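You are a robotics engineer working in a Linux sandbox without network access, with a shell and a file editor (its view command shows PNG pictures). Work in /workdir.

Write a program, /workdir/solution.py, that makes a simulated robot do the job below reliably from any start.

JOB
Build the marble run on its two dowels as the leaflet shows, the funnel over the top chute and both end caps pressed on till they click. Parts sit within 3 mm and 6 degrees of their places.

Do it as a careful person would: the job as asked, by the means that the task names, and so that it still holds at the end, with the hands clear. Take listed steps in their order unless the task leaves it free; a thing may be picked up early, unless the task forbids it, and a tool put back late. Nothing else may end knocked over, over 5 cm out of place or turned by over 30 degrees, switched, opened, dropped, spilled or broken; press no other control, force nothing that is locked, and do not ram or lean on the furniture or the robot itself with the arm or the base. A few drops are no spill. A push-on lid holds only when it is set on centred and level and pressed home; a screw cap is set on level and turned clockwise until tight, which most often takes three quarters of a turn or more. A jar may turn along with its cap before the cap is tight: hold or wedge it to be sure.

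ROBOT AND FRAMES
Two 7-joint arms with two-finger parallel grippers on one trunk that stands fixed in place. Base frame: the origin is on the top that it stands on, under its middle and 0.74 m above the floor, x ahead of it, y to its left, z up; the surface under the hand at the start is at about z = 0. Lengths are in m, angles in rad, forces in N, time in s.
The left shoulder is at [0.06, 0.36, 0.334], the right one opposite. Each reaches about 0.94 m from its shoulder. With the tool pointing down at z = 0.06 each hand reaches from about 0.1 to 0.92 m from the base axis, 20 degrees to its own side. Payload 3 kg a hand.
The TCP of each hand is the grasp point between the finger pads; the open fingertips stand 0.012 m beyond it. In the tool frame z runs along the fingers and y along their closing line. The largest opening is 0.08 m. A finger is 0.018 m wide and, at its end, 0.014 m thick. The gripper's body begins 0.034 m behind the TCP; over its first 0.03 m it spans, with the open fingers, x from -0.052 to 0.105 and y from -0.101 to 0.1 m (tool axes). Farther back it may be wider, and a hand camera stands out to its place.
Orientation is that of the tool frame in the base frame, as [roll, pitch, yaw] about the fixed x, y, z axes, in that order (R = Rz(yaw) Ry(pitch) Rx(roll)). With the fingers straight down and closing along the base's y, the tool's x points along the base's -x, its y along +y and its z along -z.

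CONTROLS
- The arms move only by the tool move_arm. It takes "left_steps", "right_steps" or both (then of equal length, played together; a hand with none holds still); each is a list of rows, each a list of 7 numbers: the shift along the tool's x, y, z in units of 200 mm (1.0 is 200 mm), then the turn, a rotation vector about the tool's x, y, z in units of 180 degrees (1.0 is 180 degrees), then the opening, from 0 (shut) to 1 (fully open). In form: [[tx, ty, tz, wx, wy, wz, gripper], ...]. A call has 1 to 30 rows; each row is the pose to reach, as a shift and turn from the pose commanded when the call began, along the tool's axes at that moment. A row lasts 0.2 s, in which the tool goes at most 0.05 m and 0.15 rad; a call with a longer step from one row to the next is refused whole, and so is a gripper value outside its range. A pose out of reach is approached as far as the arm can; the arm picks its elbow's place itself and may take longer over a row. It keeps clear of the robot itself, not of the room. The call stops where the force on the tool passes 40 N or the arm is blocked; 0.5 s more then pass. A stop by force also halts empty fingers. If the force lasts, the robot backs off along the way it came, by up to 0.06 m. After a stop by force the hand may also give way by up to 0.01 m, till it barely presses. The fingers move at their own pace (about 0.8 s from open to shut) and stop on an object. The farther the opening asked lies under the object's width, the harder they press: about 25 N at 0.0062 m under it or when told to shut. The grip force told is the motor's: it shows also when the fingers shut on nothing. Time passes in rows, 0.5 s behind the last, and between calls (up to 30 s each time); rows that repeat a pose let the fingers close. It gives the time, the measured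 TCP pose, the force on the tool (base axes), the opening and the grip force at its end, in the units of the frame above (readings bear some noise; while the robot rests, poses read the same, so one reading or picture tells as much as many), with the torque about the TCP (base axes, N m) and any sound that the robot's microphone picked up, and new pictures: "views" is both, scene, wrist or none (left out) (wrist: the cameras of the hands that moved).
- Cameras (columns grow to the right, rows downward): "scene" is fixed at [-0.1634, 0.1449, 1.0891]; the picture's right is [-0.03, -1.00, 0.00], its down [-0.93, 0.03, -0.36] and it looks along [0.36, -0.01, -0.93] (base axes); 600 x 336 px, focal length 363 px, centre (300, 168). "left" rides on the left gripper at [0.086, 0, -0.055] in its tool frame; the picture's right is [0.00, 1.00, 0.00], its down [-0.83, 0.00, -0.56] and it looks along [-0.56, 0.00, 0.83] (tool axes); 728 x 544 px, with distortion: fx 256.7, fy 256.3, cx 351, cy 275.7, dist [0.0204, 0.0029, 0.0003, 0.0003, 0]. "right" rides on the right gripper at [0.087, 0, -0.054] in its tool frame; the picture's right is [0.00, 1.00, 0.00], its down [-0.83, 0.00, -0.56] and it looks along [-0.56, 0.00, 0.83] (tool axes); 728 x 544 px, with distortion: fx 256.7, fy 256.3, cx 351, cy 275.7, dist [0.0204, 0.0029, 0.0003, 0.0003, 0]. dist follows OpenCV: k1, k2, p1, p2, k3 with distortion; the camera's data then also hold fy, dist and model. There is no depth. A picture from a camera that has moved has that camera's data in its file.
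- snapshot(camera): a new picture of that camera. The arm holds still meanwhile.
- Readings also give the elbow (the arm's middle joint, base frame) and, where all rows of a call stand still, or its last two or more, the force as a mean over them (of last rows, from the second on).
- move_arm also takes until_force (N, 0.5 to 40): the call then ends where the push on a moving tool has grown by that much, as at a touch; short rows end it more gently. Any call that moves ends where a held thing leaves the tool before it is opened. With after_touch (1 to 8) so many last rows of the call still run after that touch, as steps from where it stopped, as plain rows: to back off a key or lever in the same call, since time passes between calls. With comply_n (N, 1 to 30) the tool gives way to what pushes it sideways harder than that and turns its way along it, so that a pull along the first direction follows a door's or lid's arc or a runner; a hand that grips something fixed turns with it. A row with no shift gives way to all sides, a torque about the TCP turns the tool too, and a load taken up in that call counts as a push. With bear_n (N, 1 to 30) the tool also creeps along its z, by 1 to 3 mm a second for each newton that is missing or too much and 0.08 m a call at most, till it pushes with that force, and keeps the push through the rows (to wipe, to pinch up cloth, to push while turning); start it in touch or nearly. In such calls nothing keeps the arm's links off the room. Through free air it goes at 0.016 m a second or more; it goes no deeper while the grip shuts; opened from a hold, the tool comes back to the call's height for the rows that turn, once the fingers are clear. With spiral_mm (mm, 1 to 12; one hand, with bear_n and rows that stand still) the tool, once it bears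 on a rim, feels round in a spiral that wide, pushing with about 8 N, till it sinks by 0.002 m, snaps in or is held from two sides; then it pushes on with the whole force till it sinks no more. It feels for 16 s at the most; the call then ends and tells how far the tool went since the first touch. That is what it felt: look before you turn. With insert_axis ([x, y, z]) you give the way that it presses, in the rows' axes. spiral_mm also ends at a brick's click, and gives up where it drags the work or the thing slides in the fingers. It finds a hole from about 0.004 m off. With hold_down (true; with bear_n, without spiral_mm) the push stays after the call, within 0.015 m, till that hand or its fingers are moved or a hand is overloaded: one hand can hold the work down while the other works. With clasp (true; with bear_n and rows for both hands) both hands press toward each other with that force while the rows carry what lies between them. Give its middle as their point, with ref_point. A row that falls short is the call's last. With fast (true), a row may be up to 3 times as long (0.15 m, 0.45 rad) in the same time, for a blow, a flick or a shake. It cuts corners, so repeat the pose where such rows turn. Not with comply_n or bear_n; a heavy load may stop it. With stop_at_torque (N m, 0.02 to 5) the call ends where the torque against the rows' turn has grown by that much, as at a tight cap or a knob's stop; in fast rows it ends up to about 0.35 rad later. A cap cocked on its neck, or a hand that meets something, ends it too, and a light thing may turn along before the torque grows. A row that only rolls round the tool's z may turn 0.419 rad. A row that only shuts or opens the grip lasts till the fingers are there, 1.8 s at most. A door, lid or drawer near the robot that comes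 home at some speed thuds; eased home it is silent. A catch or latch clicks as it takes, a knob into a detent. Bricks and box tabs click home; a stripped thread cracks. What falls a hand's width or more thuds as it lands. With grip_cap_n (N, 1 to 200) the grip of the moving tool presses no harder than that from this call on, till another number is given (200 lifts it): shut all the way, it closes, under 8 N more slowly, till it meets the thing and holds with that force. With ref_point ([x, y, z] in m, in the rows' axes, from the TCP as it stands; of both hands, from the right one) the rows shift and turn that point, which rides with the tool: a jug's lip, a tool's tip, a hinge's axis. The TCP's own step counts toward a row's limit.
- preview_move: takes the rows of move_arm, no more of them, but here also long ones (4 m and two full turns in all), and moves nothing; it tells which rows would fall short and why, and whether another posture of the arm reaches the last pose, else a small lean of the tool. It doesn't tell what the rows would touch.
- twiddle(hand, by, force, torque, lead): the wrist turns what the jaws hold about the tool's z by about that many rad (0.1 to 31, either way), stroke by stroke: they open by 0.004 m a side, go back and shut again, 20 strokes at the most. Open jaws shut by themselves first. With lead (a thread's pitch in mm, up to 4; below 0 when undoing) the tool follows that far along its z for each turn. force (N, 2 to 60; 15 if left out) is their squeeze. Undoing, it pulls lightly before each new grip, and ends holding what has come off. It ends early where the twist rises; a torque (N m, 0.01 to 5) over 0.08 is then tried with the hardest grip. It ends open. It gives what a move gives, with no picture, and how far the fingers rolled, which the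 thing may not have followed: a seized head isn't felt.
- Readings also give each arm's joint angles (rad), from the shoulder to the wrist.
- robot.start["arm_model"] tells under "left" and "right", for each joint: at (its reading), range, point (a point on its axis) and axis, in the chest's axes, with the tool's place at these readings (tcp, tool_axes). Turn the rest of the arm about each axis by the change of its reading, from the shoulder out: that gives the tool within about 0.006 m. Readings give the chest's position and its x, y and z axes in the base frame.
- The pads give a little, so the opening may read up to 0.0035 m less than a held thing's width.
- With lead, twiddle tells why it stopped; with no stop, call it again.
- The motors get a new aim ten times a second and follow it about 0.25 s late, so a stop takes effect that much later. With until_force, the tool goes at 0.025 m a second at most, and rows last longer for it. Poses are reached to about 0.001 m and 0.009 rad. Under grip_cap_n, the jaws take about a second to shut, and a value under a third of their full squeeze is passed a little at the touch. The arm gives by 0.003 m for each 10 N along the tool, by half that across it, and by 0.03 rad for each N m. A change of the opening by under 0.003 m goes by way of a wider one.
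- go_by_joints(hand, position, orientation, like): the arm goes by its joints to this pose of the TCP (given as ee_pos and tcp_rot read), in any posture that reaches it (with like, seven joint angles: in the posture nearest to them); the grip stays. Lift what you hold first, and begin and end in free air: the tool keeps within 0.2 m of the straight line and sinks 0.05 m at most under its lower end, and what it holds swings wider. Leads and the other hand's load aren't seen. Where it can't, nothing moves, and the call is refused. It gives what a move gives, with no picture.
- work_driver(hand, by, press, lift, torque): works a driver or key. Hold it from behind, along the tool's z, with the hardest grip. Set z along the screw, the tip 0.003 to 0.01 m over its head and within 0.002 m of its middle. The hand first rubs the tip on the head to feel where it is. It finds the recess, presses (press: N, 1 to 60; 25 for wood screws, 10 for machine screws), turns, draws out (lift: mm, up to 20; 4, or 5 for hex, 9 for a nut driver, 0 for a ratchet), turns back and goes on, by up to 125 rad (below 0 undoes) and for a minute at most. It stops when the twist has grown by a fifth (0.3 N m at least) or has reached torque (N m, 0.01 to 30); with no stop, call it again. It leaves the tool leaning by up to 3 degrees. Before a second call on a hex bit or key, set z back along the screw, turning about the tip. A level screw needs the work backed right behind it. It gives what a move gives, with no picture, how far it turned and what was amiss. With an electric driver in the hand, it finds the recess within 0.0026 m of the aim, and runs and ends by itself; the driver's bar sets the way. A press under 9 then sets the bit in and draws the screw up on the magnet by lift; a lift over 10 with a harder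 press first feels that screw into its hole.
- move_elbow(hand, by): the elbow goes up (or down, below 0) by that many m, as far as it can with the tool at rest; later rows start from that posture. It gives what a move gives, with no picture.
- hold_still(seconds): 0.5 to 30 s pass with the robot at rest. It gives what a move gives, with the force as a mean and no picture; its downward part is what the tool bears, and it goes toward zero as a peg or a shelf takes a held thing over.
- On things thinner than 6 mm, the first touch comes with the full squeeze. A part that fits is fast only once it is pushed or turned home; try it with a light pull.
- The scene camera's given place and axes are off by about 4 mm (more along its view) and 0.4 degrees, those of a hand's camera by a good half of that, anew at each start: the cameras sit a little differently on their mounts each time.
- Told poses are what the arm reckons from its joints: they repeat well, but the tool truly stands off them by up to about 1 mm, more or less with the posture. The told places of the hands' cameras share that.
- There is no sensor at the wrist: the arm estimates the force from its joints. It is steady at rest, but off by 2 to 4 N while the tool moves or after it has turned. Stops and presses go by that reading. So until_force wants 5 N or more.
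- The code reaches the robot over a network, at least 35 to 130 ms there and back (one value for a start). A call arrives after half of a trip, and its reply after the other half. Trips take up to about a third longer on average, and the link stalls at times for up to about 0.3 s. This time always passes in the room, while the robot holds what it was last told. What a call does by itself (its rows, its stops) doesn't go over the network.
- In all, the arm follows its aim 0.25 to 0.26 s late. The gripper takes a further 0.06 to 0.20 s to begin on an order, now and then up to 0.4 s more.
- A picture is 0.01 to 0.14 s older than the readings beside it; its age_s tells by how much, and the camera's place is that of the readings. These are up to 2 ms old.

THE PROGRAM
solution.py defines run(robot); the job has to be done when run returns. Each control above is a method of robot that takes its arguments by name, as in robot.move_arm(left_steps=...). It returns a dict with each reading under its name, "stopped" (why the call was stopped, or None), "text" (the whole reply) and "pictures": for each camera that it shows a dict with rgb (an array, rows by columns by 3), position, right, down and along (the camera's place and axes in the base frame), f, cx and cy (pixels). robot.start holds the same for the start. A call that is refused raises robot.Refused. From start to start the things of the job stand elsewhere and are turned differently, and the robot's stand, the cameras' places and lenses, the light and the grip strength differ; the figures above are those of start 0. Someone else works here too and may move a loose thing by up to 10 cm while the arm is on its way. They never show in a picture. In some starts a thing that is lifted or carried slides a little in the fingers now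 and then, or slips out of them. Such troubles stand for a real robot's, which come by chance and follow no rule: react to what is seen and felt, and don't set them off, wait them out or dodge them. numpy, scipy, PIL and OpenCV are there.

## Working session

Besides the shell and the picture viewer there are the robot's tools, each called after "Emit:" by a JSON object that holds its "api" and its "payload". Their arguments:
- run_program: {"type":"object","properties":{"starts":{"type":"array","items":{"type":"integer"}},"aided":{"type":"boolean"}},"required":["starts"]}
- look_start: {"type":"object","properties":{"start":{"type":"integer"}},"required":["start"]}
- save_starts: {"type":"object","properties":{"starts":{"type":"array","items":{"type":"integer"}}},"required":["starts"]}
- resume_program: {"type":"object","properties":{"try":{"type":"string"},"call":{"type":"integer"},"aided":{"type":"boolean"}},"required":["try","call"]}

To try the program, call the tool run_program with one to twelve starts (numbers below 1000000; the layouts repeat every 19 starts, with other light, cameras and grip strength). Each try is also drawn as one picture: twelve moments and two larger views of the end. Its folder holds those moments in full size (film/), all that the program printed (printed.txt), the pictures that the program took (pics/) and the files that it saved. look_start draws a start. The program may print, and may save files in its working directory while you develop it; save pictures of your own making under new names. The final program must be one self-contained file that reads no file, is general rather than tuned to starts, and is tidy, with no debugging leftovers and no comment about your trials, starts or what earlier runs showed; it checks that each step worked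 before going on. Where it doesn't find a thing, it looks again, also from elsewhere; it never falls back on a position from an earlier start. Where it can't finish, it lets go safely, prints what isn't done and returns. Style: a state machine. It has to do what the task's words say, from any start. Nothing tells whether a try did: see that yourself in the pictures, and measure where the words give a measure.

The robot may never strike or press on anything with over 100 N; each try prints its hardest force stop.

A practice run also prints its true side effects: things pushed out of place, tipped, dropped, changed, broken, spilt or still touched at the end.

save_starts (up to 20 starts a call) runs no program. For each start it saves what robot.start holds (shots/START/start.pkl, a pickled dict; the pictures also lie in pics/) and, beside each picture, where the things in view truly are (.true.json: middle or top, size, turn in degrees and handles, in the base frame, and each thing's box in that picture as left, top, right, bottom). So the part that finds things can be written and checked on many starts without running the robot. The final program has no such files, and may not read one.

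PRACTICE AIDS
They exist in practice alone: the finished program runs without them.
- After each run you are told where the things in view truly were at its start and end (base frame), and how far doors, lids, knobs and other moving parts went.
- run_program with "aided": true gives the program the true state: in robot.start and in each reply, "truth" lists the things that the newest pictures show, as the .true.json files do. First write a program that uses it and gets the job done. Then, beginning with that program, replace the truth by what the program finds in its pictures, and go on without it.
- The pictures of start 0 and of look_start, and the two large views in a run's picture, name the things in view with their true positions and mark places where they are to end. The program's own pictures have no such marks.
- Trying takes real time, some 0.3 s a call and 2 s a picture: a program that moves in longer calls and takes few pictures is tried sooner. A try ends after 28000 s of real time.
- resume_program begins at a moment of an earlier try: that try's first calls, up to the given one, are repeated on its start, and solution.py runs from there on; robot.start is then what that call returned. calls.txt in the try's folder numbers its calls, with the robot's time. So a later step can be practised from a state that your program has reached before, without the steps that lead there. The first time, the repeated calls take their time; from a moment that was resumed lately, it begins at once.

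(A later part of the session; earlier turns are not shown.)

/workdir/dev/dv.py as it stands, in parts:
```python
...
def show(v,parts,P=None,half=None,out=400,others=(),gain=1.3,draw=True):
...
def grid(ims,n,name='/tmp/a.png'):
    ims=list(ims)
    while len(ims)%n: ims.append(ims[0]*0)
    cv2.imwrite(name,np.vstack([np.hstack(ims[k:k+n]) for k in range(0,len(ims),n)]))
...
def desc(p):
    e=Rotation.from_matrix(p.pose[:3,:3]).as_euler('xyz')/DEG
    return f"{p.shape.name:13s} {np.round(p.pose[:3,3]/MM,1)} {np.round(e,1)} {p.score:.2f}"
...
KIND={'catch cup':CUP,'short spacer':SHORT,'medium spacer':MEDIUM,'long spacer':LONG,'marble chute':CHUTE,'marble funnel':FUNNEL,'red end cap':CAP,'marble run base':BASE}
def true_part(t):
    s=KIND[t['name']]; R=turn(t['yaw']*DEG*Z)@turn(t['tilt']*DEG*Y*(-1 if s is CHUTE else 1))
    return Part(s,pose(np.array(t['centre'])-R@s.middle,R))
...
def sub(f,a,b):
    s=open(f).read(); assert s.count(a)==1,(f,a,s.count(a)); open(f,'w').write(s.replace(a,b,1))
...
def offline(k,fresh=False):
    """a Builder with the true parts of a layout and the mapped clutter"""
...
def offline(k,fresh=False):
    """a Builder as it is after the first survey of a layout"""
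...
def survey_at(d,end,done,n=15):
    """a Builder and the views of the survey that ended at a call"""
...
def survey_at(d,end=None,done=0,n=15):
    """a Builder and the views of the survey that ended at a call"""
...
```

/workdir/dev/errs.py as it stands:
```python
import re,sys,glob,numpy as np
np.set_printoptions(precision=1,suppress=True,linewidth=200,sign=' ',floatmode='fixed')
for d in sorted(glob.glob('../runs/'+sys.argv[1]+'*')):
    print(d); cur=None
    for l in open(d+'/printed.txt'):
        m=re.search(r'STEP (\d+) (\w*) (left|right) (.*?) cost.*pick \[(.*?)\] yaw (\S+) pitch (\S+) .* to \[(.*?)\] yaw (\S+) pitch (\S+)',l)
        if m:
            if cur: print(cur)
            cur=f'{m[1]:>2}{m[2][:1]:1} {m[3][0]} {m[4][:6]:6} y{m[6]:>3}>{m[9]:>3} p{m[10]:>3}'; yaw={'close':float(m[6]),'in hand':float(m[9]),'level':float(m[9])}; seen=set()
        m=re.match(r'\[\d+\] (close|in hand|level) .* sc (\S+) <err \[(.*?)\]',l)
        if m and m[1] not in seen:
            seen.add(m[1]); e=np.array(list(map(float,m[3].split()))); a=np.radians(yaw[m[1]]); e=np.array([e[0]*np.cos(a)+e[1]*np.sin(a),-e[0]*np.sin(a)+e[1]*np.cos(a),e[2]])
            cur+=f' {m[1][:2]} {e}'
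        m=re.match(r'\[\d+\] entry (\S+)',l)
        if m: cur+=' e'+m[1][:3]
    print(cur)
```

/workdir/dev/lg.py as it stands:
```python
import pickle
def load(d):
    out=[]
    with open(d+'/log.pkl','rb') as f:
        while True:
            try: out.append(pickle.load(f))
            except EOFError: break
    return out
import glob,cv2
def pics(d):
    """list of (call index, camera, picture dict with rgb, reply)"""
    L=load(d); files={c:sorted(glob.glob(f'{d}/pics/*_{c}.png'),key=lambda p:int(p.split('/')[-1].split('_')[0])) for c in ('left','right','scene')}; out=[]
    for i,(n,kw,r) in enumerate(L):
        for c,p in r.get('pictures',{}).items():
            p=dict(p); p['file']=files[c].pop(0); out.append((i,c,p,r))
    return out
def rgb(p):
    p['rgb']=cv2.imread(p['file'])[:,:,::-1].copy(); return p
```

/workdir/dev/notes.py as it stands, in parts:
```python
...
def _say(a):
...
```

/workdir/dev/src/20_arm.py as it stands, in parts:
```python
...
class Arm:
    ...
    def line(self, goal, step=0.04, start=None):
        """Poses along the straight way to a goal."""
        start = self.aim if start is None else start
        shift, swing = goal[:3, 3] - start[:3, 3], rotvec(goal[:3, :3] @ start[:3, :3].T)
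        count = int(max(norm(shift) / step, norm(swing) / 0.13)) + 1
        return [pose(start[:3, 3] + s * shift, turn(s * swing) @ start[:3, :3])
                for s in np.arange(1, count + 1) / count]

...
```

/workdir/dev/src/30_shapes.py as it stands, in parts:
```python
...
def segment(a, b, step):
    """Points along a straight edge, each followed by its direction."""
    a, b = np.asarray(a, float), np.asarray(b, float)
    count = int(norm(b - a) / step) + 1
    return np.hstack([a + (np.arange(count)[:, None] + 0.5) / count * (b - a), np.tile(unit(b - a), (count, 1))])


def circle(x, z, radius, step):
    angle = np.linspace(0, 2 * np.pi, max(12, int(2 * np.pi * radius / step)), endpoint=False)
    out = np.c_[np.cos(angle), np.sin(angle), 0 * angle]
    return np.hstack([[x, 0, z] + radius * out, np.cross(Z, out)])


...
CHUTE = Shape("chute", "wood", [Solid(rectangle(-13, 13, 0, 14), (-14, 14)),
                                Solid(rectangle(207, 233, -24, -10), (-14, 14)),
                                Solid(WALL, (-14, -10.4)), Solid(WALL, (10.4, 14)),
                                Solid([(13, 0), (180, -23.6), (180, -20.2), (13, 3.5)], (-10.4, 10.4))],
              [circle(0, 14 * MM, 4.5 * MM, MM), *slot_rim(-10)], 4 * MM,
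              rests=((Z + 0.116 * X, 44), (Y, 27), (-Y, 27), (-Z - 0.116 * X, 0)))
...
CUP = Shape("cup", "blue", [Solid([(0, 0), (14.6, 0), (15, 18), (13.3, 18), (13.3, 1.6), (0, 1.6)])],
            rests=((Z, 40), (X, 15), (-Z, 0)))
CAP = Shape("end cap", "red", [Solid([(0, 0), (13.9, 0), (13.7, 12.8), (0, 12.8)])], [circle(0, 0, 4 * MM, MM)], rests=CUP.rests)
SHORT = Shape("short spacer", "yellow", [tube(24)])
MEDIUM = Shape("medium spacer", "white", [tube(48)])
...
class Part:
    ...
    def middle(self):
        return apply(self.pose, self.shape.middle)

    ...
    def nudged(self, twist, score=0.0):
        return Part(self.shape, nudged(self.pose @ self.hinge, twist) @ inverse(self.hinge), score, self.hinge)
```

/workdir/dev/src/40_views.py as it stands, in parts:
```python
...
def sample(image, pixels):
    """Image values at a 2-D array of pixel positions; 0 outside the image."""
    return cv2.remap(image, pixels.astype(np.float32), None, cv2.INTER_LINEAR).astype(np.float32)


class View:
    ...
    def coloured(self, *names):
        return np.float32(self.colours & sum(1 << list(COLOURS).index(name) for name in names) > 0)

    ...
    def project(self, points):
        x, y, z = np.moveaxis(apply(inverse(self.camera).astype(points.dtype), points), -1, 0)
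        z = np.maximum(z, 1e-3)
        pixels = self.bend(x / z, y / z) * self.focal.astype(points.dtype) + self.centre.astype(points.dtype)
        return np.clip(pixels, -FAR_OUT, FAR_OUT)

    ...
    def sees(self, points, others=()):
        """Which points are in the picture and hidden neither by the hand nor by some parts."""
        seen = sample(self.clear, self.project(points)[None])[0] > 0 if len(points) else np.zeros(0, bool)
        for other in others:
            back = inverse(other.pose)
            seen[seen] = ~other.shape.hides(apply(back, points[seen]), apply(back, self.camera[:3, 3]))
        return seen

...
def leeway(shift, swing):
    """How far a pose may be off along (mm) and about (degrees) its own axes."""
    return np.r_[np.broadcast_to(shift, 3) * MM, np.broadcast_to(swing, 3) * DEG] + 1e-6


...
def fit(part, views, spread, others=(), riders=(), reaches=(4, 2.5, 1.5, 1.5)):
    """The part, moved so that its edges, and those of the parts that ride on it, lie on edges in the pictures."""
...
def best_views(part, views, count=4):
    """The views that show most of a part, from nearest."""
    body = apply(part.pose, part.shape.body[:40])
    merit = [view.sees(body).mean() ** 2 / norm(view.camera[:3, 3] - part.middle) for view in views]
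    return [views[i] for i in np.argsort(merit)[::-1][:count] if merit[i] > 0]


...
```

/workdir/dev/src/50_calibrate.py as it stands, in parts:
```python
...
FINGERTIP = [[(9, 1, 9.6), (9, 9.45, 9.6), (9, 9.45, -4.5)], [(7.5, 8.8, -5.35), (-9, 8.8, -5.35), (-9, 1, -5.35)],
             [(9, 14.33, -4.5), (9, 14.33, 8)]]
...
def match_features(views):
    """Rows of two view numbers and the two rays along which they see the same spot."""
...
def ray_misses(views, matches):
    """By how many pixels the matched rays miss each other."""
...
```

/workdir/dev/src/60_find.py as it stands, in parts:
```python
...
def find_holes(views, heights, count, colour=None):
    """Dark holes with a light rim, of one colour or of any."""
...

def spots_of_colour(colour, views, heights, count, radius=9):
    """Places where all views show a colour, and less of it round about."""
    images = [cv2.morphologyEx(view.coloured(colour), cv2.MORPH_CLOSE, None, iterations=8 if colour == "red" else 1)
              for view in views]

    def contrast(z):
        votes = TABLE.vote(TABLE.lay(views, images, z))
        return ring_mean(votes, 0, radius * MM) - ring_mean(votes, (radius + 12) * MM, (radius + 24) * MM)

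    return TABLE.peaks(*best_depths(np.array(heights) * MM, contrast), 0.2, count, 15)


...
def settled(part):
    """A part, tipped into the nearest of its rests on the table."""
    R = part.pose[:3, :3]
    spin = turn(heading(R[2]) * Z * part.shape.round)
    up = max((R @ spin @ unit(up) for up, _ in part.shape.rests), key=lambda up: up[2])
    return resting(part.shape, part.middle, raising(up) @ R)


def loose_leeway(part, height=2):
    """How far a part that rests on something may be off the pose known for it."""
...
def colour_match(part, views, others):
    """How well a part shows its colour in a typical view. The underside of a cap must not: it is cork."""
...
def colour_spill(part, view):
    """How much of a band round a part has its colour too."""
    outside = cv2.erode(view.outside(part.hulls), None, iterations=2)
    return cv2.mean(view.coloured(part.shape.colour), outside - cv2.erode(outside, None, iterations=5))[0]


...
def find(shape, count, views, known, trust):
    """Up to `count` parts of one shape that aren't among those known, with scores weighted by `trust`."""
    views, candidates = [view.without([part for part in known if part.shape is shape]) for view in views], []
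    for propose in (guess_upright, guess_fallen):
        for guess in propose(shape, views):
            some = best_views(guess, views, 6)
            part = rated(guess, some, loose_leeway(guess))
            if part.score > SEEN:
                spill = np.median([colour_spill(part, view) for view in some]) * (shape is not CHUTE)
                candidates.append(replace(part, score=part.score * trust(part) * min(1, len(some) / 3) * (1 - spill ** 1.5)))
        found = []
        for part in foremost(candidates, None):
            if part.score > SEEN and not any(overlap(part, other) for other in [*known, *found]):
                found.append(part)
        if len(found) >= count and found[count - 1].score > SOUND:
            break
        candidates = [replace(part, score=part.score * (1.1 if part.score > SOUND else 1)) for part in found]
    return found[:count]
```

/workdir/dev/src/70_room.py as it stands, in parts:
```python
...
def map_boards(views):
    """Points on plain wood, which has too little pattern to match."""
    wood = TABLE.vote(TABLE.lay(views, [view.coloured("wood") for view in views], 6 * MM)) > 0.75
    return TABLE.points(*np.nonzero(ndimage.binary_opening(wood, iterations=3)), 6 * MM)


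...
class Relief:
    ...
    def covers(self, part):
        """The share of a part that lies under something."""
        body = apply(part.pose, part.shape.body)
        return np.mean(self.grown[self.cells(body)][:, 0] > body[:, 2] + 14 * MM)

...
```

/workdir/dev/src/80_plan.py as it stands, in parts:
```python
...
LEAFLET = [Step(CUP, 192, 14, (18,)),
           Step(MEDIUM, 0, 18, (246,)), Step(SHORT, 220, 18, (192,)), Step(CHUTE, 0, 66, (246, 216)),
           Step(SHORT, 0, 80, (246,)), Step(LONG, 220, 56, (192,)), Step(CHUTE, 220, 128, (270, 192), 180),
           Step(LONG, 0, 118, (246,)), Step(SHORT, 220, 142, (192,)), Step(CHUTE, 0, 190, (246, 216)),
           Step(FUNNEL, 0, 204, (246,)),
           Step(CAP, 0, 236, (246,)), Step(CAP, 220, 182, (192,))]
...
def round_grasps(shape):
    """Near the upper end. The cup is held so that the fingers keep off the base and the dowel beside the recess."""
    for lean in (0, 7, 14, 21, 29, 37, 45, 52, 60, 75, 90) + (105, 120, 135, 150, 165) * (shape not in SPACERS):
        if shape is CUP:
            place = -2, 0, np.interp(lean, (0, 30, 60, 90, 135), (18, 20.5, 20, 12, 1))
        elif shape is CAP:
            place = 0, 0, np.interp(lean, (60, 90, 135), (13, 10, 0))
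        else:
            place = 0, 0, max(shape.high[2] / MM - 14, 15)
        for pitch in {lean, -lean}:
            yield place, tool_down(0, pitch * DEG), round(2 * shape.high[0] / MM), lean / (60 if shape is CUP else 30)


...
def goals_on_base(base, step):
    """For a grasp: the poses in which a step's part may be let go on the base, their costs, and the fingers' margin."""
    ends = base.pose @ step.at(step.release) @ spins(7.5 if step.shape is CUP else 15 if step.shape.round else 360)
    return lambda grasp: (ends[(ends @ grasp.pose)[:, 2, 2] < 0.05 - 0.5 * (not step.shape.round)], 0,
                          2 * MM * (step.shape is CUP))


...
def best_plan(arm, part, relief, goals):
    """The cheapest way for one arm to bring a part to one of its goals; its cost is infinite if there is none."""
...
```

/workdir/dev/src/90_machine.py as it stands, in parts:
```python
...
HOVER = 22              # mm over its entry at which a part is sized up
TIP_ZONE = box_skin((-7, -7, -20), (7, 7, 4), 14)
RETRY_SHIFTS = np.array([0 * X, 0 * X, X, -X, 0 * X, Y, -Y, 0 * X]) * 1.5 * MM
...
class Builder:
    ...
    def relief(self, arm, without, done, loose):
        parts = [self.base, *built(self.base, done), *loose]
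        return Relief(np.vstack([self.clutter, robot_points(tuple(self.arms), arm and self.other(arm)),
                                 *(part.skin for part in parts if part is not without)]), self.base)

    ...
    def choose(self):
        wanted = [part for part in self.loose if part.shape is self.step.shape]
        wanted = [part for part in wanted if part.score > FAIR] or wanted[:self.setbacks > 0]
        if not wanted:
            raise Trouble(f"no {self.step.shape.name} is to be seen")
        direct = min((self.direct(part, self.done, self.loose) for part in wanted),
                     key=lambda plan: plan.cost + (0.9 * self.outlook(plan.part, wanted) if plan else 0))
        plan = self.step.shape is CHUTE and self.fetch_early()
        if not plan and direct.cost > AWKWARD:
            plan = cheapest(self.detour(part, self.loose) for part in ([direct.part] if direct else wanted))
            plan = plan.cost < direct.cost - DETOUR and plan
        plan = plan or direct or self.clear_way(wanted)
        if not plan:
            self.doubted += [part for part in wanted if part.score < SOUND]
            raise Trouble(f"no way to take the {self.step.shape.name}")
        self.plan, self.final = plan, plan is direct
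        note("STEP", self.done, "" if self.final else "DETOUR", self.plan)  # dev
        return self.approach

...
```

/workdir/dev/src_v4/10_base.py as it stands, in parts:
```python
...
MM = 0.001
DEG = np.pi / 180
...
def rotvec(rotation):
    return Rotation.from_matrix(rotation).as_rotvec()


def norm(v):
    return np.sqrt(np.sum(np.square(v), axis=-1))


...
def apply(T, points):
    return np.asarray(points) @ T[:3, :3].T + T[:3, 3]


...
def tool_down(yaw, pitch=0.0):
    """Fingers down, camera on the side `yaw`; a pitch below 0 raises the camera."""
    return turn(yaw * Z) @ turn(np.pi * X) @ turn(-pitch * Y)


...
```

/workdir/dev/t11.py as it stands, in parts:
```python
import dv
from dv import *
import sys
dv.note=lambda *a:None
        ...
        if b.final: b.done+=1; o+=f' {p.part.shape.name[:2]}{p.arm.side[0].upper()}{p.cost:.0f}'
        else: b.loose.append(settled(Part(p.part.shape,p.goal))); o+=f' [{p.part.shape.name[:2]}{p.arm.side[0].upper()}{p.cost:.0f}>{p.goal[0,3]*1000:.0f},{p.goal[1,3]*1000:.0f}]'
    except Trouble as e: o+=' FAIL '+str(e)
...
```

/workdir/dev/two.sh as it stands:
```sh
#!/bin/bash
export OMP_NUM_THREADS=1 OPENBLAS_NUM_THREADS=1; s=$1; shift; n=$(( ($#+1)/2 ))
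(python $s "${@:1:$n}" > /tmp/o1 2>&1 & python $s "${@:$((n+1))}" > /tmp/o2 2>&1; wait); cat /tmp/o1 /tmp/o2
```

```bash
cd /workdir/dev; sed -i 's/b.loose.append(settled(Part(p.part.shape,p.goal)))/b.loose.append(replace(settled(Part(p.part.shape,p.goal)),score=1))/' t11.py; (./two.sh t30.py $(ls -d ../runs/01[789]_* ../runs/020_* | xargs -n1 basename) | cut -c4-; ./two.sh t11.py 0 3 7 9 10 13 17 18) > /tmp/res.txt 2>&1; cat /tmp/res.txt
```

```text
38:None |ch 53 57 54 |fu 53 |cu 60 |en 67 66 |sh 71 68 72 |me 70 |lo 51 63 15s
39:None |ch 53 57 56 |fu 58 |cu 68 |en 69 76 |sh 79 52 84 |me 75 |lo 63 70 23s
40:None |ch 59 58 56 |fu 54 |cu 69 |en 71 71 |sh 70 69 70 |me 52 |lo 70 81 17s
41:None |ch 60 59 59 |fu 62 |cu 66 |en 78 76 |sh 77 78 71 |me 64 |lo 71 63 15s
42:None |ch 58 53 51 |fu 56 |cu 63 |en 72 75 |sh 68 72 68 |me 72 |lo 69 75 17s
43:None |ch 58 62 61 |fu 60 |cu 64 |en 77 77 |sh 75 75 72 |me 68 |lo 80 83 13s
44:None |ch 60 61 58 |fu 64 |cu 66 |en 74 76 |sh 67 72 73 |me 65 |lo 78 71 13s
45:None |ch 59 61 56 |fu 60 |cu 69 |en 78 77 |sh 74 72 75 |me 67 |lo 65 85 23s
46:None |ch 53 43(t0 e5 d1)!! 43(t0 e5 d0)!! |fu 51(t14 e4 d1)!! |cu 45 |en 57(t0 e4 d0)!! 50(t0 e4 d0)!! |sh 64(t0 e4 d0)!! 56(t0 e4 d0)!! 47 |me 57(t0 e4 d0)!! |lo 60(t0 e4 d0)!! 68(t0 e3 d0)!! 29s
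47:None |ch 61 62 59 |fu 61 |cu 71 |en 78 72 |sh 73 71 74 |me 68 |lo 78 74 15s
48:None |ch 53 54 52 |fu 60 |cu 69 |en 75 75 |sh 72 73 70 |me 68 |lo 78 81 16s
49:None |ch 53 57 57 |fu 61 |cu 66 |en 76 74 |sh 72 74 71 |me 71 |lo 78 80 12s
50:None |ch 61 62 60 |fu 62 |cu 69 |en 78 74 |sh 76 73 74 |me 70 |lo 74 83 16s
51:None |ch 58 58 59 |fu 66 |cu 73 |en 82 79 |sh 76 75 78 |me 68 |lo 75 84 14s
52:None |ch 60 63 61 |fu 64 |cu 70 |en 80 80 |sh 77 80 77 |me 65 |lo 74 80 15s
53:None |ch 55 58 58 |fu 59 |cu 63 |en 72 73 |sh 66 66 71 |me 49 |lo 67 63 13s
54:None |ch 50 57 58 |fu 62 |cu 64 |en 75 77 |sh 65 73 68 |me MISSED t0 [589. -18.  24.] F26 |lo 68 71 22s
55:None |ch 57 58 53 |fu 62 |cu 70 |en 72 79 |sh 77 74 73 |me 65 |lo 84 80 15s
56:None |ch 60 57 57 |fu 63 |cu 70 |en 74 73 |sh 75 76 70 |me 74 |lo 79 68 13s
57:None |ch 52 58 57 |fu 59 |cu 65 |en 65 66 |sh 68 64 72 |me 69 |lo 55 71 14s
58:None |ch 52 56 55 |fu 57 |cu 67 |en 69 73 |sh 76 49 79 |me 68 |lo 62 69 23s
59:None |ch 52 53 50 |fu 51 |cu 64 |en 62 72 |sh 66 61 63 |me 65 |lo 64 71 14s
60:None |ch 64 58 60 |fu 62 |cu 63 |en 74 75 |sh 74 72 73 |me 70 |lo 77 67 13s
64:None |ch 56 63 60 |fu 56 |cu 65 |en 75 70 |sh 67 64 66 |me 66 |lo 54 86 23s
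65:None |ch 58 62 61 |fu 61 |cu 70 |en 76 79 |sh 76 77 77 |me 71 |lo 78 80 15s
66:None |ch 57 59 54 |fu 66 |cu 68 |en 75 70 |sh 76 72 75 |me 71 |lo 69 76 15s
67:None |ch 59 61 59 |fu 59 |cu 62 |en 78 79 |sh 74 71 67 |me 66 |lo 79 84 15s
68:None |ch 54 57 58 |fu 57 |cu 63 |en 74 67 |sh 72 73 68 |me 64 |lo 78 82 12s
72:None |ch 61 61 59 |fu 67 |cu 69 |en 79 79 |sh 73 73 76 |me 65 |lo 74 72 15s
73:None |ch 57 60 62 |fu 63 |cu 70 |en 79 78 |sh 67 76 69 |me 62 |lo 81 81 13s
74:None |ch 54 55 56 |fu 59 |cu 66 |en 67 75 |sh 68 69 70 |me MISSED t0 [460.  57.  24.] F22 |lo 77 79 27s
61:None |ch 58 55 52 |fu 58 |cu 64 |en 74 76 |sh 70 76 70 |me 53 |lo 75 77 14s
62:None |ch 58 59 59 |fu 62 |cu 69 |en 79 79 |sh 76 72 71 |me 67 |lo 81 80 13s
63:None |ch 58 61 59 |fu 64 |cu 67 |en 69 77 |sh 70 71 72 |me 69 |lo 80 73 14s
69:None |ch 55 55 53 |fu 64 |cu 66 |en 74 79 |sh 78 73 73 |me 70 |lo 77 82 12s
70:None |ch 56 56 49 |fu 63 |cu 70 |en 71 77 |sh 68 74 74 |me 56 |lo 74 82 13s
71:None |ch 56 61 58 |fu 61 |cu 68 |en 78 77 |sh 75 75 74 |me 66 |lo 77 81 17s
75:None |ch 57 55 55 |fu 61 |cu 69 |en 73 72 |sh 73 77 70 |me 72 |lo 80 72 16s
76:None |ch 57 61 60 |fu 64 |cu 67 |en 79 78 |sh 77 78 79 |me 71 |lo 66 82 15s
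77:None |ch 53 55 55 |fu 59 |cu 68 |en 71 77 |sh 77 53 84 |me 68 |lo 70 71 21s
78:None |ch 56 57 56 |fu 55 |cu 68 |en 71 74 |sh 71 47 70 |me 66 |lo 73 79 13s
 0 [cuL12>175,-35] cuL7 meR0 shR1 chL2 shR5 loR1 chR9 loL7 shL1 chR5 fuL5 enR5 enL8 35s
 3 cuL13 meL2 shR10 [enR12>136,156] chL7 shR10 loL1 chL9 loL4 shR3 chL4 fuL5 enL4 enR3 43s
 7 cuL9 meR1 shR2 chR8 shR2 loL0 chL3 [fuL4>205,-20] loL8 shR5 chR3 fuR3 enR1 enR2 47s
 9 [cuR9>155,-25] cuL7 meL2 shL3 chL23 shR8 loR0 chR8 loL1 shL3 chL5 fuR4 enR2 enR3 42s
10 [cuR12>235,105] cuL7 meL1 shL3 chL13 shR2 loL0 chL1 loL0 shL2 chR5 fuL5 enR2 enR4 45s
13 [cuL9>195,-35] cuL6 meR0 shL2 chR8 shR3 loL0 chL3 loL0 shR1 chL5 fuL7 enR1 enR2 42s
17 [cuR14>153,-107] cuL6 meR0 shL4 chR8 shR5 loR0 chL2 loR0 FAIL no way to take the short spacer 51s
18 [cuR7>195,-25] cuL6 meR1 shL6 chR5 shR5 loR1 chL5 loL0 shL3 chR2 fuR4 enR1 enR2 35s
```

```bash
cd /workdir/dev; cat > x.py <<'E'
from dv import *
import sys
ims=[]
for d in sys.argv[1:]:
    b,vs=survey_at(d); t=[t for t in b.truth if 'medium' in t['name']][0]; p=true_part(t); some=best_views(p,vs,6); q=fit(p,some,loose_leeway(p))
    H=find_holes(vs,(48,52),40); D=norm(H[:,:2]-p.middle[:2]); o=[]
    for v in some:
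        c=cv2.cvtColor(sample(v.rgb,v.project(apply(p.pose,MEDIUM.body))[None])/v.arm.grey,cv2.COLOR_RGB2HSV)[0]; c[c[:,0]>300,0]-=360; m=np.median(c,0); o.append(f'{m[0]:.0f}/{m[1]*100:.0f}/{m[2]*100:.0f}')
    print(d[-2:],f'rank {D.argmin()} fit {q.score:.2f} col {colour_match(q,some,()):.2f} spill {np.median([colour_spill(q,v) for v in some]):.2f}',*o,flush=True)
    if d[-2:] in ('54','74'): ims+=[show(v,[p],out=230,draw=False,half=.04) for v in some]
if ims: grid(ims,6)
E
./two.sh x.py 018_start54 019_start74 018_start53 017_start40 020_start61 020_start70 019_start73 018_start55 017_start38 019_start68 020_start78 020_start77
```

```text
54 rank 2 fit 0.66 col 1.00 spill 0.75 37/8/104 37/6/132 36/7/108 34/12/81 34/8/117 34/6/121
74 rank 3 fit 0.65 col 1.00 spill 0.83 69/8/147 33/16/99 47/8/154 45/10/155 34/12/86 44/9/166
53 rank 3 fit 0.70 col 1.00 spill 0.44 43/9/161 38/10/147 32/14/106 33/11/142 32/17/120 34/9/158
40 rank 1 fit 0.67 col 1.00 spill 0.11 91/4/137 133/6/137 33/7/113 36/8/108 31/25/89 31/19/89
61 rank 2 fit 0.71 col 1.00 spill 0.39 39/9/142 36/11/106 36/4/158 37/10/119 37/13/107 40/6/134
70 rank 3 fit 0.56 col 1.00 spill 0.00 35/8/117 37/7/125 35/8/111 34/10/90 31/9/93 34/9/107
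73 rank 2 fit 0.65 col 1.00 spill 0.12 35/8/97 34/7/110 28/4/96 35/9/67 32/4/117 28/4/99
55 rank 3 fit 0.65 col 1.00 spill 0.00 43/7/122 32/10/83 37/7/118 32/9/107 31/13/93 32/9/111
38 rank 0 fit 0.70 col 1.00 spill 0.00 46/6/150 41/6/158 42/7/116 39/5/150 41/7/115 37/4/141
68 rank 3 fit 0.64 col 1.00 spill 0.00 34/8/133 40/8/118 31/8/116 32/8/112 36/9/106 32/12/78
78 rank 1 fit 0.69 col 1.00 spill 0.12 38/7/125 38/8/114 38/9/103 35/13/98 31/23/69 30/20/80
77 rank 2 fit 0.68 col 1.00 spill 0.02 36/8/133 33/11/104 36/12/101 34/11/102 33/10/116 36/9/149
```

View /tmp/a.png

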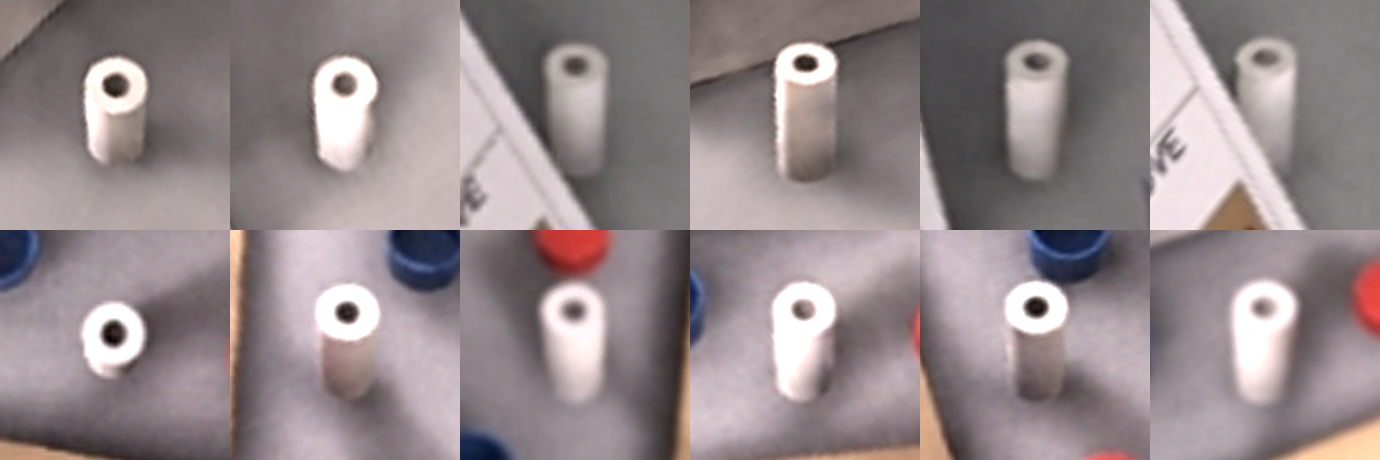

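```bash
cd /workdir/dev; python - <<'E'
from dv import sub
f='src/60_find.py'
sub(f,'''def spots_of_colour(colour, views, heights, count, radius=9):
    """Places where all views show a colour, and less of it round about."""
    images = [cv2.morphologyEx(view.coloured(colour), cv2.MORPH_CLOSE, None, iterations=8 if colour == "red" else 1)
              for view in views]
''','''def patches(colour, view):
    """Where a view shows a colour. A red rim counts as filled, and white has to stand out."""
    mask, grey = view.coloured(colour), view.rgb.mean(2, dtype=np.float32)
    if colour == "white":
        return mask * (grey > 1.2 * cv2.morphologyEx(grey, cv2.MORPH_OPEN, None, iterations=14))
    return cv2.morphologyEx(mask, cv2.MORPH_CLOSE, None, iterations=8) if colour == "red" else mask


def spots_of_colour(colour, views, heights, count, radius=9):
    """Places where all views show a colour, and less of it round about."""
    images = [patches(colour, view) for view in views]
''')
sub(f,'* (shape is not CHUTE)','* (shape not in (CHUTE, MEDIUM))')
E
SH=me ./two.sh t30.py 12 13 15 16 018_start54 019_start74; cat > x.py <<'E'
from dv import *
import dv; dv.note=lambda *a:None
b,vs=survey_at('017_start46'); M=pickle.load(open('cache/mounts_new.pkl','rb')); k=[k for k in M if '46' in str(k)]
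for a in b.arms: print(a.side,a.mount[:3,3]/MM,rotvec(a.mount[:3,:3])/DEG,sum(v.arm is a for v in vs))
for kk in k: m=M[kk]; print(kk,m[:3,3]/MM,rotvec(m[:3,:3])/DEG)
print([v.call for v in vs],[round(v.width,4) for v in vs])
for t in b.truth[:14]:
    p=true_part(t)
    if p.shape.round: print(p.shape.name,[np.round((fit(p,best_views(p,[v for v in vs if v.arm is a],6),loose_leeway(p)).middle-p.middle)/MM,1) for a in b.arms])
E
python x.py | cut -c1-200 | head -12
```

```text
12 75:104 |me 68 10s
13 75:186 |me 72 10s
15 78:125 |me 54 9s
16 78:206 |me 51 10s
54 54:None |me 66 1s
74 74:None |me 64 1s
left [ 0.92  1.44 -7.09] [-0.18  0.27  0.07] 7
right [ 2.31 -1.51 -1.12] [-0.26  0.29  0.05] 8Traceback (most recent call last):
  File "/workdir/dev/x.py", line 5, in <module>
    for kk in k: m=M[kk]; print(kk,m[:3,3]/MM,rotvec(m[:3,:3])/DEG)
                                   ~^^^^^^
IndexError: too many indices for array: array is 1-dimensional, but 2 were indexed
```

```bash
cd /workdir/dev; sed -i 's/print(kk,m\[:3,3\]\/MM,rotvec(m\[:3,:3\])\/DEG)/print(kk,m[:3]\/MM,m[3:]\/DEG)/' x.py; python x.py | cut -c1-200 | head -14; cat t25.py
```

```text
left [ 0.92  1.44 -7.09] [-0.18  0.27  0.07] 7
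right [ 2.31 -1.51 -1.12] [-0.26  0.29  0.05] 8
('017_start46', 'left') [ 0.92  1.43 -7.09] [-0.18  0.27  0.07]
('017_start46', 'right') [ 2.31 -1.51 -1.12] [-0.26  0.29  0.05]
[6, 7, 8, 9, 10, 11, 12, 17, 18, 19, 20, 21, 22, 23, 24] [0.08, 0.08, 0.08, 0.08, 0.08, 0.08, 0.08, 0.08, 0.08, 0.08, 0.08, 0.08, 0.08, 0.08, 0.08]
cup [array([0.3, 0.4, 0.1]), array([ 3.3, -2.7, -1.4])]
short spacer [array([ 0.3, -0.8, -1. ]), array([ 1.2, -2.9, -1.7])]
medium spacer [array([ 0.6, -0.1,  0. ]), array([ 1.7, -3.4,  0.4])]
short spacer [array([-0.3, -0.3, -0.2]), array([ 1.1, -3.8, -0.7])]
long spacer [array([-0.1,  0.7, -0. ]), array([ 0.8, -3.6,  0.8])]
short spacer [array([ 0.3,  0.5, -0.2]), array([ 2.2, -2.2, -2.4])]
long spacer [array([-0.2,  0.2, -0.2]), array([ 0.7, -2.9, -1.4])]
end cap [array([-0.4,  0.7, -0.8]), array([ 1.3, -2.8, -1.9])]
end cap [array([-0.4,  0.2, -1. ]), array([ 2.7, -2.9, -1.9])]
import dv
from dv import *
out={}; ims=[]; R=[]; S=pickle.load(open('cache/sift_only.pkl','rb'))
for name,a,vs,m in cal_set():
    dv.match_features=lambda views:m
    calibrate(a,vs); out[name,a.side]=np.r_[a.mount[:3,3],rotvec(a.mount[:3,:3])]; v=vs[0]; row=[]
    for s in (-1,1):
        segs=[segment(p,q,0.6*MM)[2:-2] for l in FINGERTIP for line in [(np.array(l)*MM+v.width/2*Y)*[1,s,1]] for p,q in zip(line,line[1:])]
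        row.append([[s*np.median(h) for h in np.array_split(v.find_edges(*v.trace(v.tool,e),1.5)[0],2)] for e in segs])
        if len(ims)<8:
            px=v.project(apply(v.tool,np.vstack(segs)[:,:3])); c=px.mean(0).astype(int)-45
            im=cv2.resize(v.rgb[c[1]:c[1]+90,c[0]:c[0]+90,::-1],None,fx=3,fy=3,interpolation=cv2.INTER_CUBIC)
            for p in (px-c+.5)*3-.5: cv2.circle(im,tuple(np.round(p).astype(int)),1,(0,255,0),-1)
            ims.append(im)
    R.append(row)
R=np.array(R); print(np.median(R,0).reshape(2,-1)); print(R.std(0).reshape(2,-1))
pickle.dump(out,open('cache/mounts_new.pkl','wb')); grid(ims,4)
for s in ('left','right'):
    T=np.array([t for k,t in out.items() if k[1]==s])/leeway(1,1); print(s,T.mean(0),T.std(0),np.abs(T).max(0))
    T=np.array([t-S[k] for k,t in out.items() if k[1]==s])/leeway(1,1); print(' vs sift',T.mean(0),T.std(0),np.abs(T).max(0))
```

```bash
cd /workdir/dev; cat > x.py <<'E'
from dv import *
import dv; dv.note=lambda *a:None
b,vs=survey_at('017_start46'); ims=[]
P=[true_part(t) for t in b.truth if KIND[t['name']].round]
print([np.round(p.middle/MM).tolist() for p in P])
for v in vs:
    o=[]
    for p in P:
        if v.sees(p.middle[None])[0]:
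            q=fit(p,[v],leeway((4,4,0),0))
            if q.score>.5: o.append(v.project(q.middle)-v.project(p.middle))
    print(v.arm.side,len(o),np.mean(o,0) if o else '', np.std(o,0) if o else '')
for a in b.arms:
    own=[v for v in vs if v.arm is a]; m=match_features(own); r=ray_misses(own,m); print(len(m),np.sum(np.abs(r)<12),np.sum(np.abs(r)<.5),np.median(np.abs(r[np.abs(r)<12])))
    v=own[0]; rgb=np.mean([v.rgb for v in own],0).astype(np.uint8)
    for s in (-1,1):
        segs=[segment(p,q,0.6*MM)[2:-2] for l in FINGERTIP for line in [(np.array(l)*MM+v.width/2*Y)*[1,s,1]] for p,q in zip(line,line[1:])]
        px=v.project(apply(v.tool,np.vstack(segs)[:,:3])); c=px.mean(0).astype(int)-45
        im=cv2.resize(rgb[c[1]:c[1]+90,c[0]:c[0]+90,::-1],None,fx=4,fy=4,interpolation=cv2.INTER_CUBIC)
        for p in (px-c+.5)*4-.5: cv2.circle(im,tuple(np.round(p).astype(int)),1,(0,255,0),-1)
        ims.append(im)
grid(ims,4)
E
python x.py
```

```text
[[177.0, 131.0, 9.0], [485.0, -88.0, 12.0], [148.0, -212.0, 24.0], [205.0, -52.0, 12.0], [490.0, -16.0, 36.0], [246.0, 104.0, 12.0], [534.0, -242.0, 36.0], [463.0, 127.0, 7.0], [160.0, 76.0, 7.0]]
left 1 [0.69 0.82] [0. 0.]
left 1 [ 1.26 -0.08] [0. 0.]
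left 5 [ 0.43 -0.02] [0.24 0.29]
left 5 [0.61 0.12] [0.14 0.36]
left 8 [ 0.1  -0.23] [0.15 0.28]
left 7 [-0.18 -0.04] [0.21 0.31]
left 7 [ 0.11 -0.1 ] [0.29 0.26]
right 5 [-1.5   0.67] [0.56 1.15]
right 8 [-1.46  1.11] [0.39 0.66]
right 7 [-1.96  2.08] [0.37 0.4 ]
right 9 [ 0.42 -2.31] [0.7  0.59]
right 7 [-1.61 -1.83] [0.13 0.21]
right 9 [-2.38  2.1 ] [0.64 1.12]
right 4 [-1.65 -0.4 ] [0.32 0.24]
right 6 [-2.63  1.62] [0.75 0.64]
1400 892 571 0.2895430466137672
2129 1477 652 0.586191751851077
```

View /tmp/a.png

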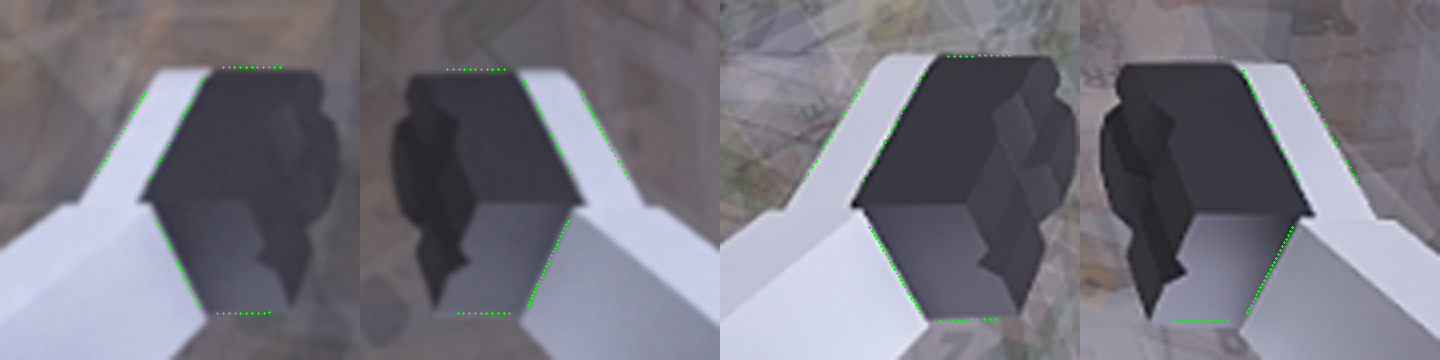

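```bash
cd /workdir/dev; cat > x.py <<'E'
from dv import *
import dv; dv.note=lambda *a:None
b,vs=survey_at('017_start46'); a=b.arms[1]; own=[v for v in vs if v.arm is a]
P=[true_part(t) for t in b.truth if KIND[t['name']].round]; O=[]
for v in own:
    for p in P:
        if v.sees(p.middle[None])[0]:
            q=fit(p,[v],leeway((4,4,0),0))
            if q.score>.5: O.append((v,p.middle,v.project(q.middle)))
m=match_features(own); m=m[np.abs(ray_misses(own,m))<12]
def f(t): a.mount=nudged(np.eye(4),t[:6]); return np.ravel([v.project(p+t[6:9]*k)-px for v,p,px in O])
for k in (0,1):
    t=least_squares(f,np.zeros(9),x_scale=1e-3).x; print(t[:6]/leeway(1,1),t[6:]/MM,f(t).std(),np.median(np.abs(ray_misses(own,m))))
def g(t): a.mount=nudged(np.eye(4),t); return ray_misses(own,m)
t=least_squares(g,np.zeros(6),x_scale=1e-3,loss='cauchy').x; print(t/leeway(1,1),np.median(np.abs(g(t))))
L=lg.load('../runs/017_start46')
for v in own: r=L[v.call][2]; print(r['right_joint angles'],r['pictures']['right'].get('age_s'),len(L[v.call][1]['right_steps']))
E
python x.py; python errs.py 017 2>/dev/null | grep -A16 start46 | grep " r "
```

```text
[ 4.45  1.66 -2.11  0.16  0.27 -0.01] [0. 0. 0.] 1.392393716154244 0.6826728990427978
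[ 2.9  -0.64  2.48  0.01  0.17  0.06] [ 1.29 -3.04 -4.77] 0.6790702605324407 0.5993274467400646
[ 3.82 -0.13 -1.15 -0.07  0.13  0.11] 0.5487948725254752
[-1.386, -0.716, 1.773, 1.606, 0.745, 1.674, 0.138] 0.035 15
[-0.871, -0.59, 1.62, 1.845, 0.712, 1.74, 0.236] 0.037 9
[-0.223, -0.923, 0.923, 2.461, 0.81, 1.738, 0.311] 0.025 9
[-0.337, -0.3, 0.993, 2.22, 0.091, 1.141, -1.328] 0.018 23
[-0.232, -0.794, 0.843, 2.513, 0.229, 1.536, -0.92] 0.026 10
[-0.925, -0.412, 1.143, 2.164, 0.485, 1.618, 0.182] 0.018 24
[-1.077, -0.365, 0.948, 2.232, 0.258, 1.351, -0.272] 0.016 10
[-1.023, -0.665, 0.738, 2.464, 0.44, 1.67, -0.037] 0.038 9
 2  r short  y250>225 p  0 cl [-2.2 -0.6 -0.8] in [-0.1  0.2  0.7] le [ 0.1 -0.1  1.2] e-0.
 6  r chute  y359>270 p  0 cl [-0.5  0.4 -1.0] in [-0.8  0.1  1.4] le [ 0.1  0.2  1.3] e0.1 e0.2
 7  r long s y270>315 p  0 cl [-1.3  0.1  0.4] in [-0.0  0.8  1.5] le [ 1.3  0.7  1.9] e0.4
 8  r short  y330>330 p-21 cl [-1.7  0.6 -1.2] in [-0.3  0.7  0.1] le [ 0.2  0.3  1.2] e0.0
 9  r chute  y359> 90 p -0 cl [-1.5  0.5 -1.5] in [ 0.6  0.8 -0.4] le [ 1.8 -0.5 -1.0] e0.1 e-0.
10  r funnel y299>286 p-10 cl [-0.5 -1.5  0.6] in [ 0.3  0.6  1.5] le [-3.2  1.3  0.8] e8.2 e-0.
11  r end ca y 20>  0 p 14 cl [-0.1 -0.3 -1.4] in [-0.4  0.3  0.1] le [ 1.6  0.1  1.3] e0.3
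12  r end ca y183>316 p 60 cl [ 121.2  524.1    8.3]
12  r end ca y178>285 p 90 cl [  67.8  533.8    6.4]
```

```bash
cd /workdir/dev; cat > x.py <<'E'
from dv import *
import dv; dv.note=lambda *a:None
b=offline(17); sh=[p for p in b.loose if p.shape is SHORT]
print(desc(b.base))
for p in sh:
    print(desc(p),[[round(best_plan(a,p,b.relief(a,p,n,b.loose),goals_on_base(b.base,LEAFLET[n])).cost,1) for a in b.arms] for n in (2,4,8)],b.relief(None,p,2,b.loose).covers(p))
while True:
    try: b.choose()
    except Trouble as e: break
    p=b.plan; b.loose.remove(p.part); print(b.done,dv._say(p))
    if b.final: b.done+=1
    else: b.loose.append(replace(settled(Part(p.part.shape,p.goal)),score=1))
print([desc(p) for p in b.loose])
E
python x.py
```

```text
base          [365.5 154.8  -0.4] [  0.   0. -90.] 0.64
short spacer  [458.2 -77.   -0.4] [-0.2  0.2 -0. ] 0.77 [[np.float64(5.4), np.float64(5.3)], [np.float64(5.4), np.float64(5.3)], [np.float64(5.5), np.float64(5.4)]] 0.0
short spacer  [ 195.8 -226.2    3.1] [-0.1 -0.3  0. ] 0.74 [[np.float64(3.7), np.float64(5.3)], [np.float64(4.1), np.float64(5.4)], [np.float64(3.7), np.float64(5.3)]] 0.0
short spacer  [ 289.3 -221.3    3. ] [-0.1  0.1 -0. ] 0.73 [[inf, inf], [inf, inf], [inf, inf]] 0.0
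0 right cup cost 13.7 w30 pick [491 107  17] yaw 200 pitch 7 grasp [-2  0 19] yaw 0 pitch 7 to [ 160 -103   22] yaw 210 pitch -13
0 left cup cost 5.9 w30 pick [ 156 -107   20] yaw 110 pitch -29 grasp [-2  0 20] yaw 0 pitch -29 to [367 -36  34] yaw 232 pitch -29
1 right medium spacer cost 0.4 w20 pick [461  57  33] yaw 180 pitch -0 grasp [ 0  0 34] yaw 0 pitch -0 to [366 155 258] yaw 195 pitch 0
2 left short spacer cost 3.7 w20 pick [ 196 -226   19] yaw 60 pitch 21 grasp [ 0  0 16] yaw 360 pitch 21 to [365 -65 186] yaw 90 pitch 21
3 right chute cost 8.1 w28 pick [369 319  44] yaw 184 pitch 12 grasp [70  0  9] yaw 0 pitch 12 to [366  85  74] yaw 270 pitch 12
4 right short spacer cost 5.3 w20 pick [458 -77  16] yaw 170 pitch -21 grasp [ 0  0 17] yaw 0 pitch -21 to [366 155 240] yaw 195 pitch -21
5 right long spacer cost 0.3 w20 pick [267 132  58] yaw 180 pitch 0 grasp [ 0  0 58] yaw 0 pitch -0 to [365 -65 228] yaw 150 pitch 0
6 left chute cost 2.5 w28 pick [319 364  39] yaw 184 pitch -20 grasp [117   0   3] yaw 0 pitch -20 to [366  52 131] yaw 90 pitch -20
7 right long spacer cost 0.2 w20 pick [ 507 -246   57] yaw 270 pitch 0 grasp [ 0  0 58] yaw 0 pitch -0 to [366 155 282] yaw 315 pitch -0
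['short spacer  [ 289.3 -221.3    3. ] [-0.1  0.1 -0. ] 0.73', 'chute         [442.6 276.2  36. ] [  -0.2    0.1 -176. ] 0.53', 'funnel        [215.3   3.3   1.9] [  6.2  13.6 -79.6] 0.62', 'end cap       [ 275.9 -110.9   -0.5] [-0.2 -0.   0. ] 0.79', 'end cap       [469.1   1.1  -1. ] [-0.1  0.1 -0. ] 0.72']
```

```bash
cd /workdir/dev; python - <<'E'
from dv import sub
sub('src/70_room.py','iterations=3)), 6 * MM)','iterations=3)), 4.5 * MM)')
sub('src/80_plan.py','''            place = -2, 0, np.interp(lean, (0, 30, 60, 90, 135), (18, 20.5, 20, 12, 1))
        elif shape is CAP:
            place = 0, 0, np.interp(lean, (60, 90, 135), (13, 10, 0))
        else:
            place = 0, 0, max(shape.high[2] / MM - 14, 15)
        for pitch in {lean, -lean}:
            yield place, tool_down(0, pitch * DEG), round(2 * shape.high[0] / MM), lean / (60 if shape is CUP else 30)
''','''            places = [(-2, 0, np.interp(lean, (0, 30, 60, 90, 135), (18, 20.5, 20, 12, 1)))]
        elif shape is CAP:
            places = [(0, 0, np.interp(lean, (60, 90, 135), (13, 10, 0)))]
        else:
            places = [(0, 0, 15), (0, 0, 22)] if shape is SHORT else [(0, 0, shape.high[2] / MM - 14)]
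        for (rank, place), pitch in itertools.product(enumerate(places), {lean, -lean}):
            cost = 2 * rank + lean / (60 if shape is CUP else 30)
            yield place, tool_down(0, pitch * DEG), round(2 * shape.high[0] / MM), cost
''')
sub('src/90_machine.py','''        if not plan:
            self.doubted +=''','''        if not plan and self.clutter[:, 2].min() < LOW:     # the fingers can feel their way among low things
            self.clutter = self.clutter[self.clutter[:, 2] >= LOW]
            return self.choose
        if not plan:
            self.doubted +=''')
sub('src/90_machine.py','self.clutter[:, 2].min() < LOW','np.any(self.clutter[:, 2] < LOW)')
sub('src/90_machine.py','TIP_ZONE =','LOW = 13 * MM\nTIP_ZONE =')
E
./two.sh t11.py 17 16; grep -h -A8 "STEP 10" ../runs/019_start{57,59,60,65,66,67}/printed.txt >/dev/null; for s in 57 59 60 65 66 67 73 74; do echo $s $(grep -E "in hand marble funnel|in hand funnel|verify funnel" ../runs/019_start$s/printed.txt | sed 's/.*funnel \[[^]]*\]//; s/<err[^]]*\]//' | cut -c1-45) $(grep -A30 "STEP 10" ../runs/019_start$s/printed.txt | grep -m1 -o "grasp.*to") $(grep -A30 "STEP 10" ../runs/019_start$s/printed.txt | grep -m1 -o "entry.*") ; done
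```

```text
17 [cuR14>153,-107] cuL6 meR0 shL4 chR8 shR5 loR0 chL2 loR0 shL4 chR3 fuR3 enL1 enL6 50s
16 cuR27 FAIL no medium spacer is to be seen 5s
57 [ 0.1 0.1 -91.4] sc 0.58 y-92 t0> [-0.6 [ -0. 0.4 -92. ] sc 0.49 y-91 t2> grasp [ 0 0 21] yaw 195 pitch -10 to entry 0.18 [-0.2 0.1 0.2] [ 0. 0.1 -0.7]
59 [ 0.5 -1.2 -89.1] sc 0.65 y-89 t2> [-0.2 [ 0. 0.2 -90.8] sc 0.56 y-91 t2> grasp [ 0 0 21] yaw 345 pitch -35 to entry 0.39 [0. 0.3 0.4] [-0.5 -0.3 -0.1]
60 [ -0.3 0. -95.6] sc 0.63 y-95 t0> [ 0.3 [ 0.1 0.4 -90.3] sc 0.51 y-91 t2> grasp [ 0 0 21] yaw 15 pitch 0 to entry -0.17 [ 0.5 0.2 -0.2] [-0.7 -1. -0.1]
65 [ 0.2 -0.2 -91.5] sc 0.71 y-91 t0> [-0.2 [ 0.1 0.1 -89.5] sc 0.40 y-91 t2> grasp [ 0 0 21] yaw 15 pitch -0 to entry 0.32 [-0.3 0.2 0.3] [-0.7 0.6 -0.2]
66 [ -0.2 0.5 -87.5] sc 0.72 y-87 t1> [-0.3 [ 0. 0.1 -86.7] sc 0.41 y-85 t2> grasp [ 0 0 21] yaw 30 pitch -10 to entry 0.28 [-0.5 0.5 0.3] [-0.3 -1. 0.2]
67 [ 0.2 0.8 -96.2] sc 0.65 y-96 t1> [0. 0 [ 0.2 -0. -90. ] sc 0.41 y-91 t2> grasp [ 0 0 21] yaw 330 pitch -0 to entry 0.26 [-0.3 0.5 0.3] [ 1.4 -2.7 0.2]
73 [ 0.1 0. -89.1] sc 0.55 y-88 t0> [ 0.1 [ -0. 0.5 -86.8] sc 0.49 y-87 t2> grasp [ 0 0 21] yaw 165 pitch -10 to entry 0.11 [-0.5 0.1 0.1] [-1. -1.1 1.7]
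74 [ -0.2 -0.3 -87.8] sc 0.67 y-88 t0> [ 0.3 [ -0. 0.4 -89.9] sc 0.63 y-89 t2> grasp [ 0 0 21] yaw 345 pitch -10 to entry -0.08 [-0.1 0.3 -0.1] [-0.5 -1. -0.2]
```

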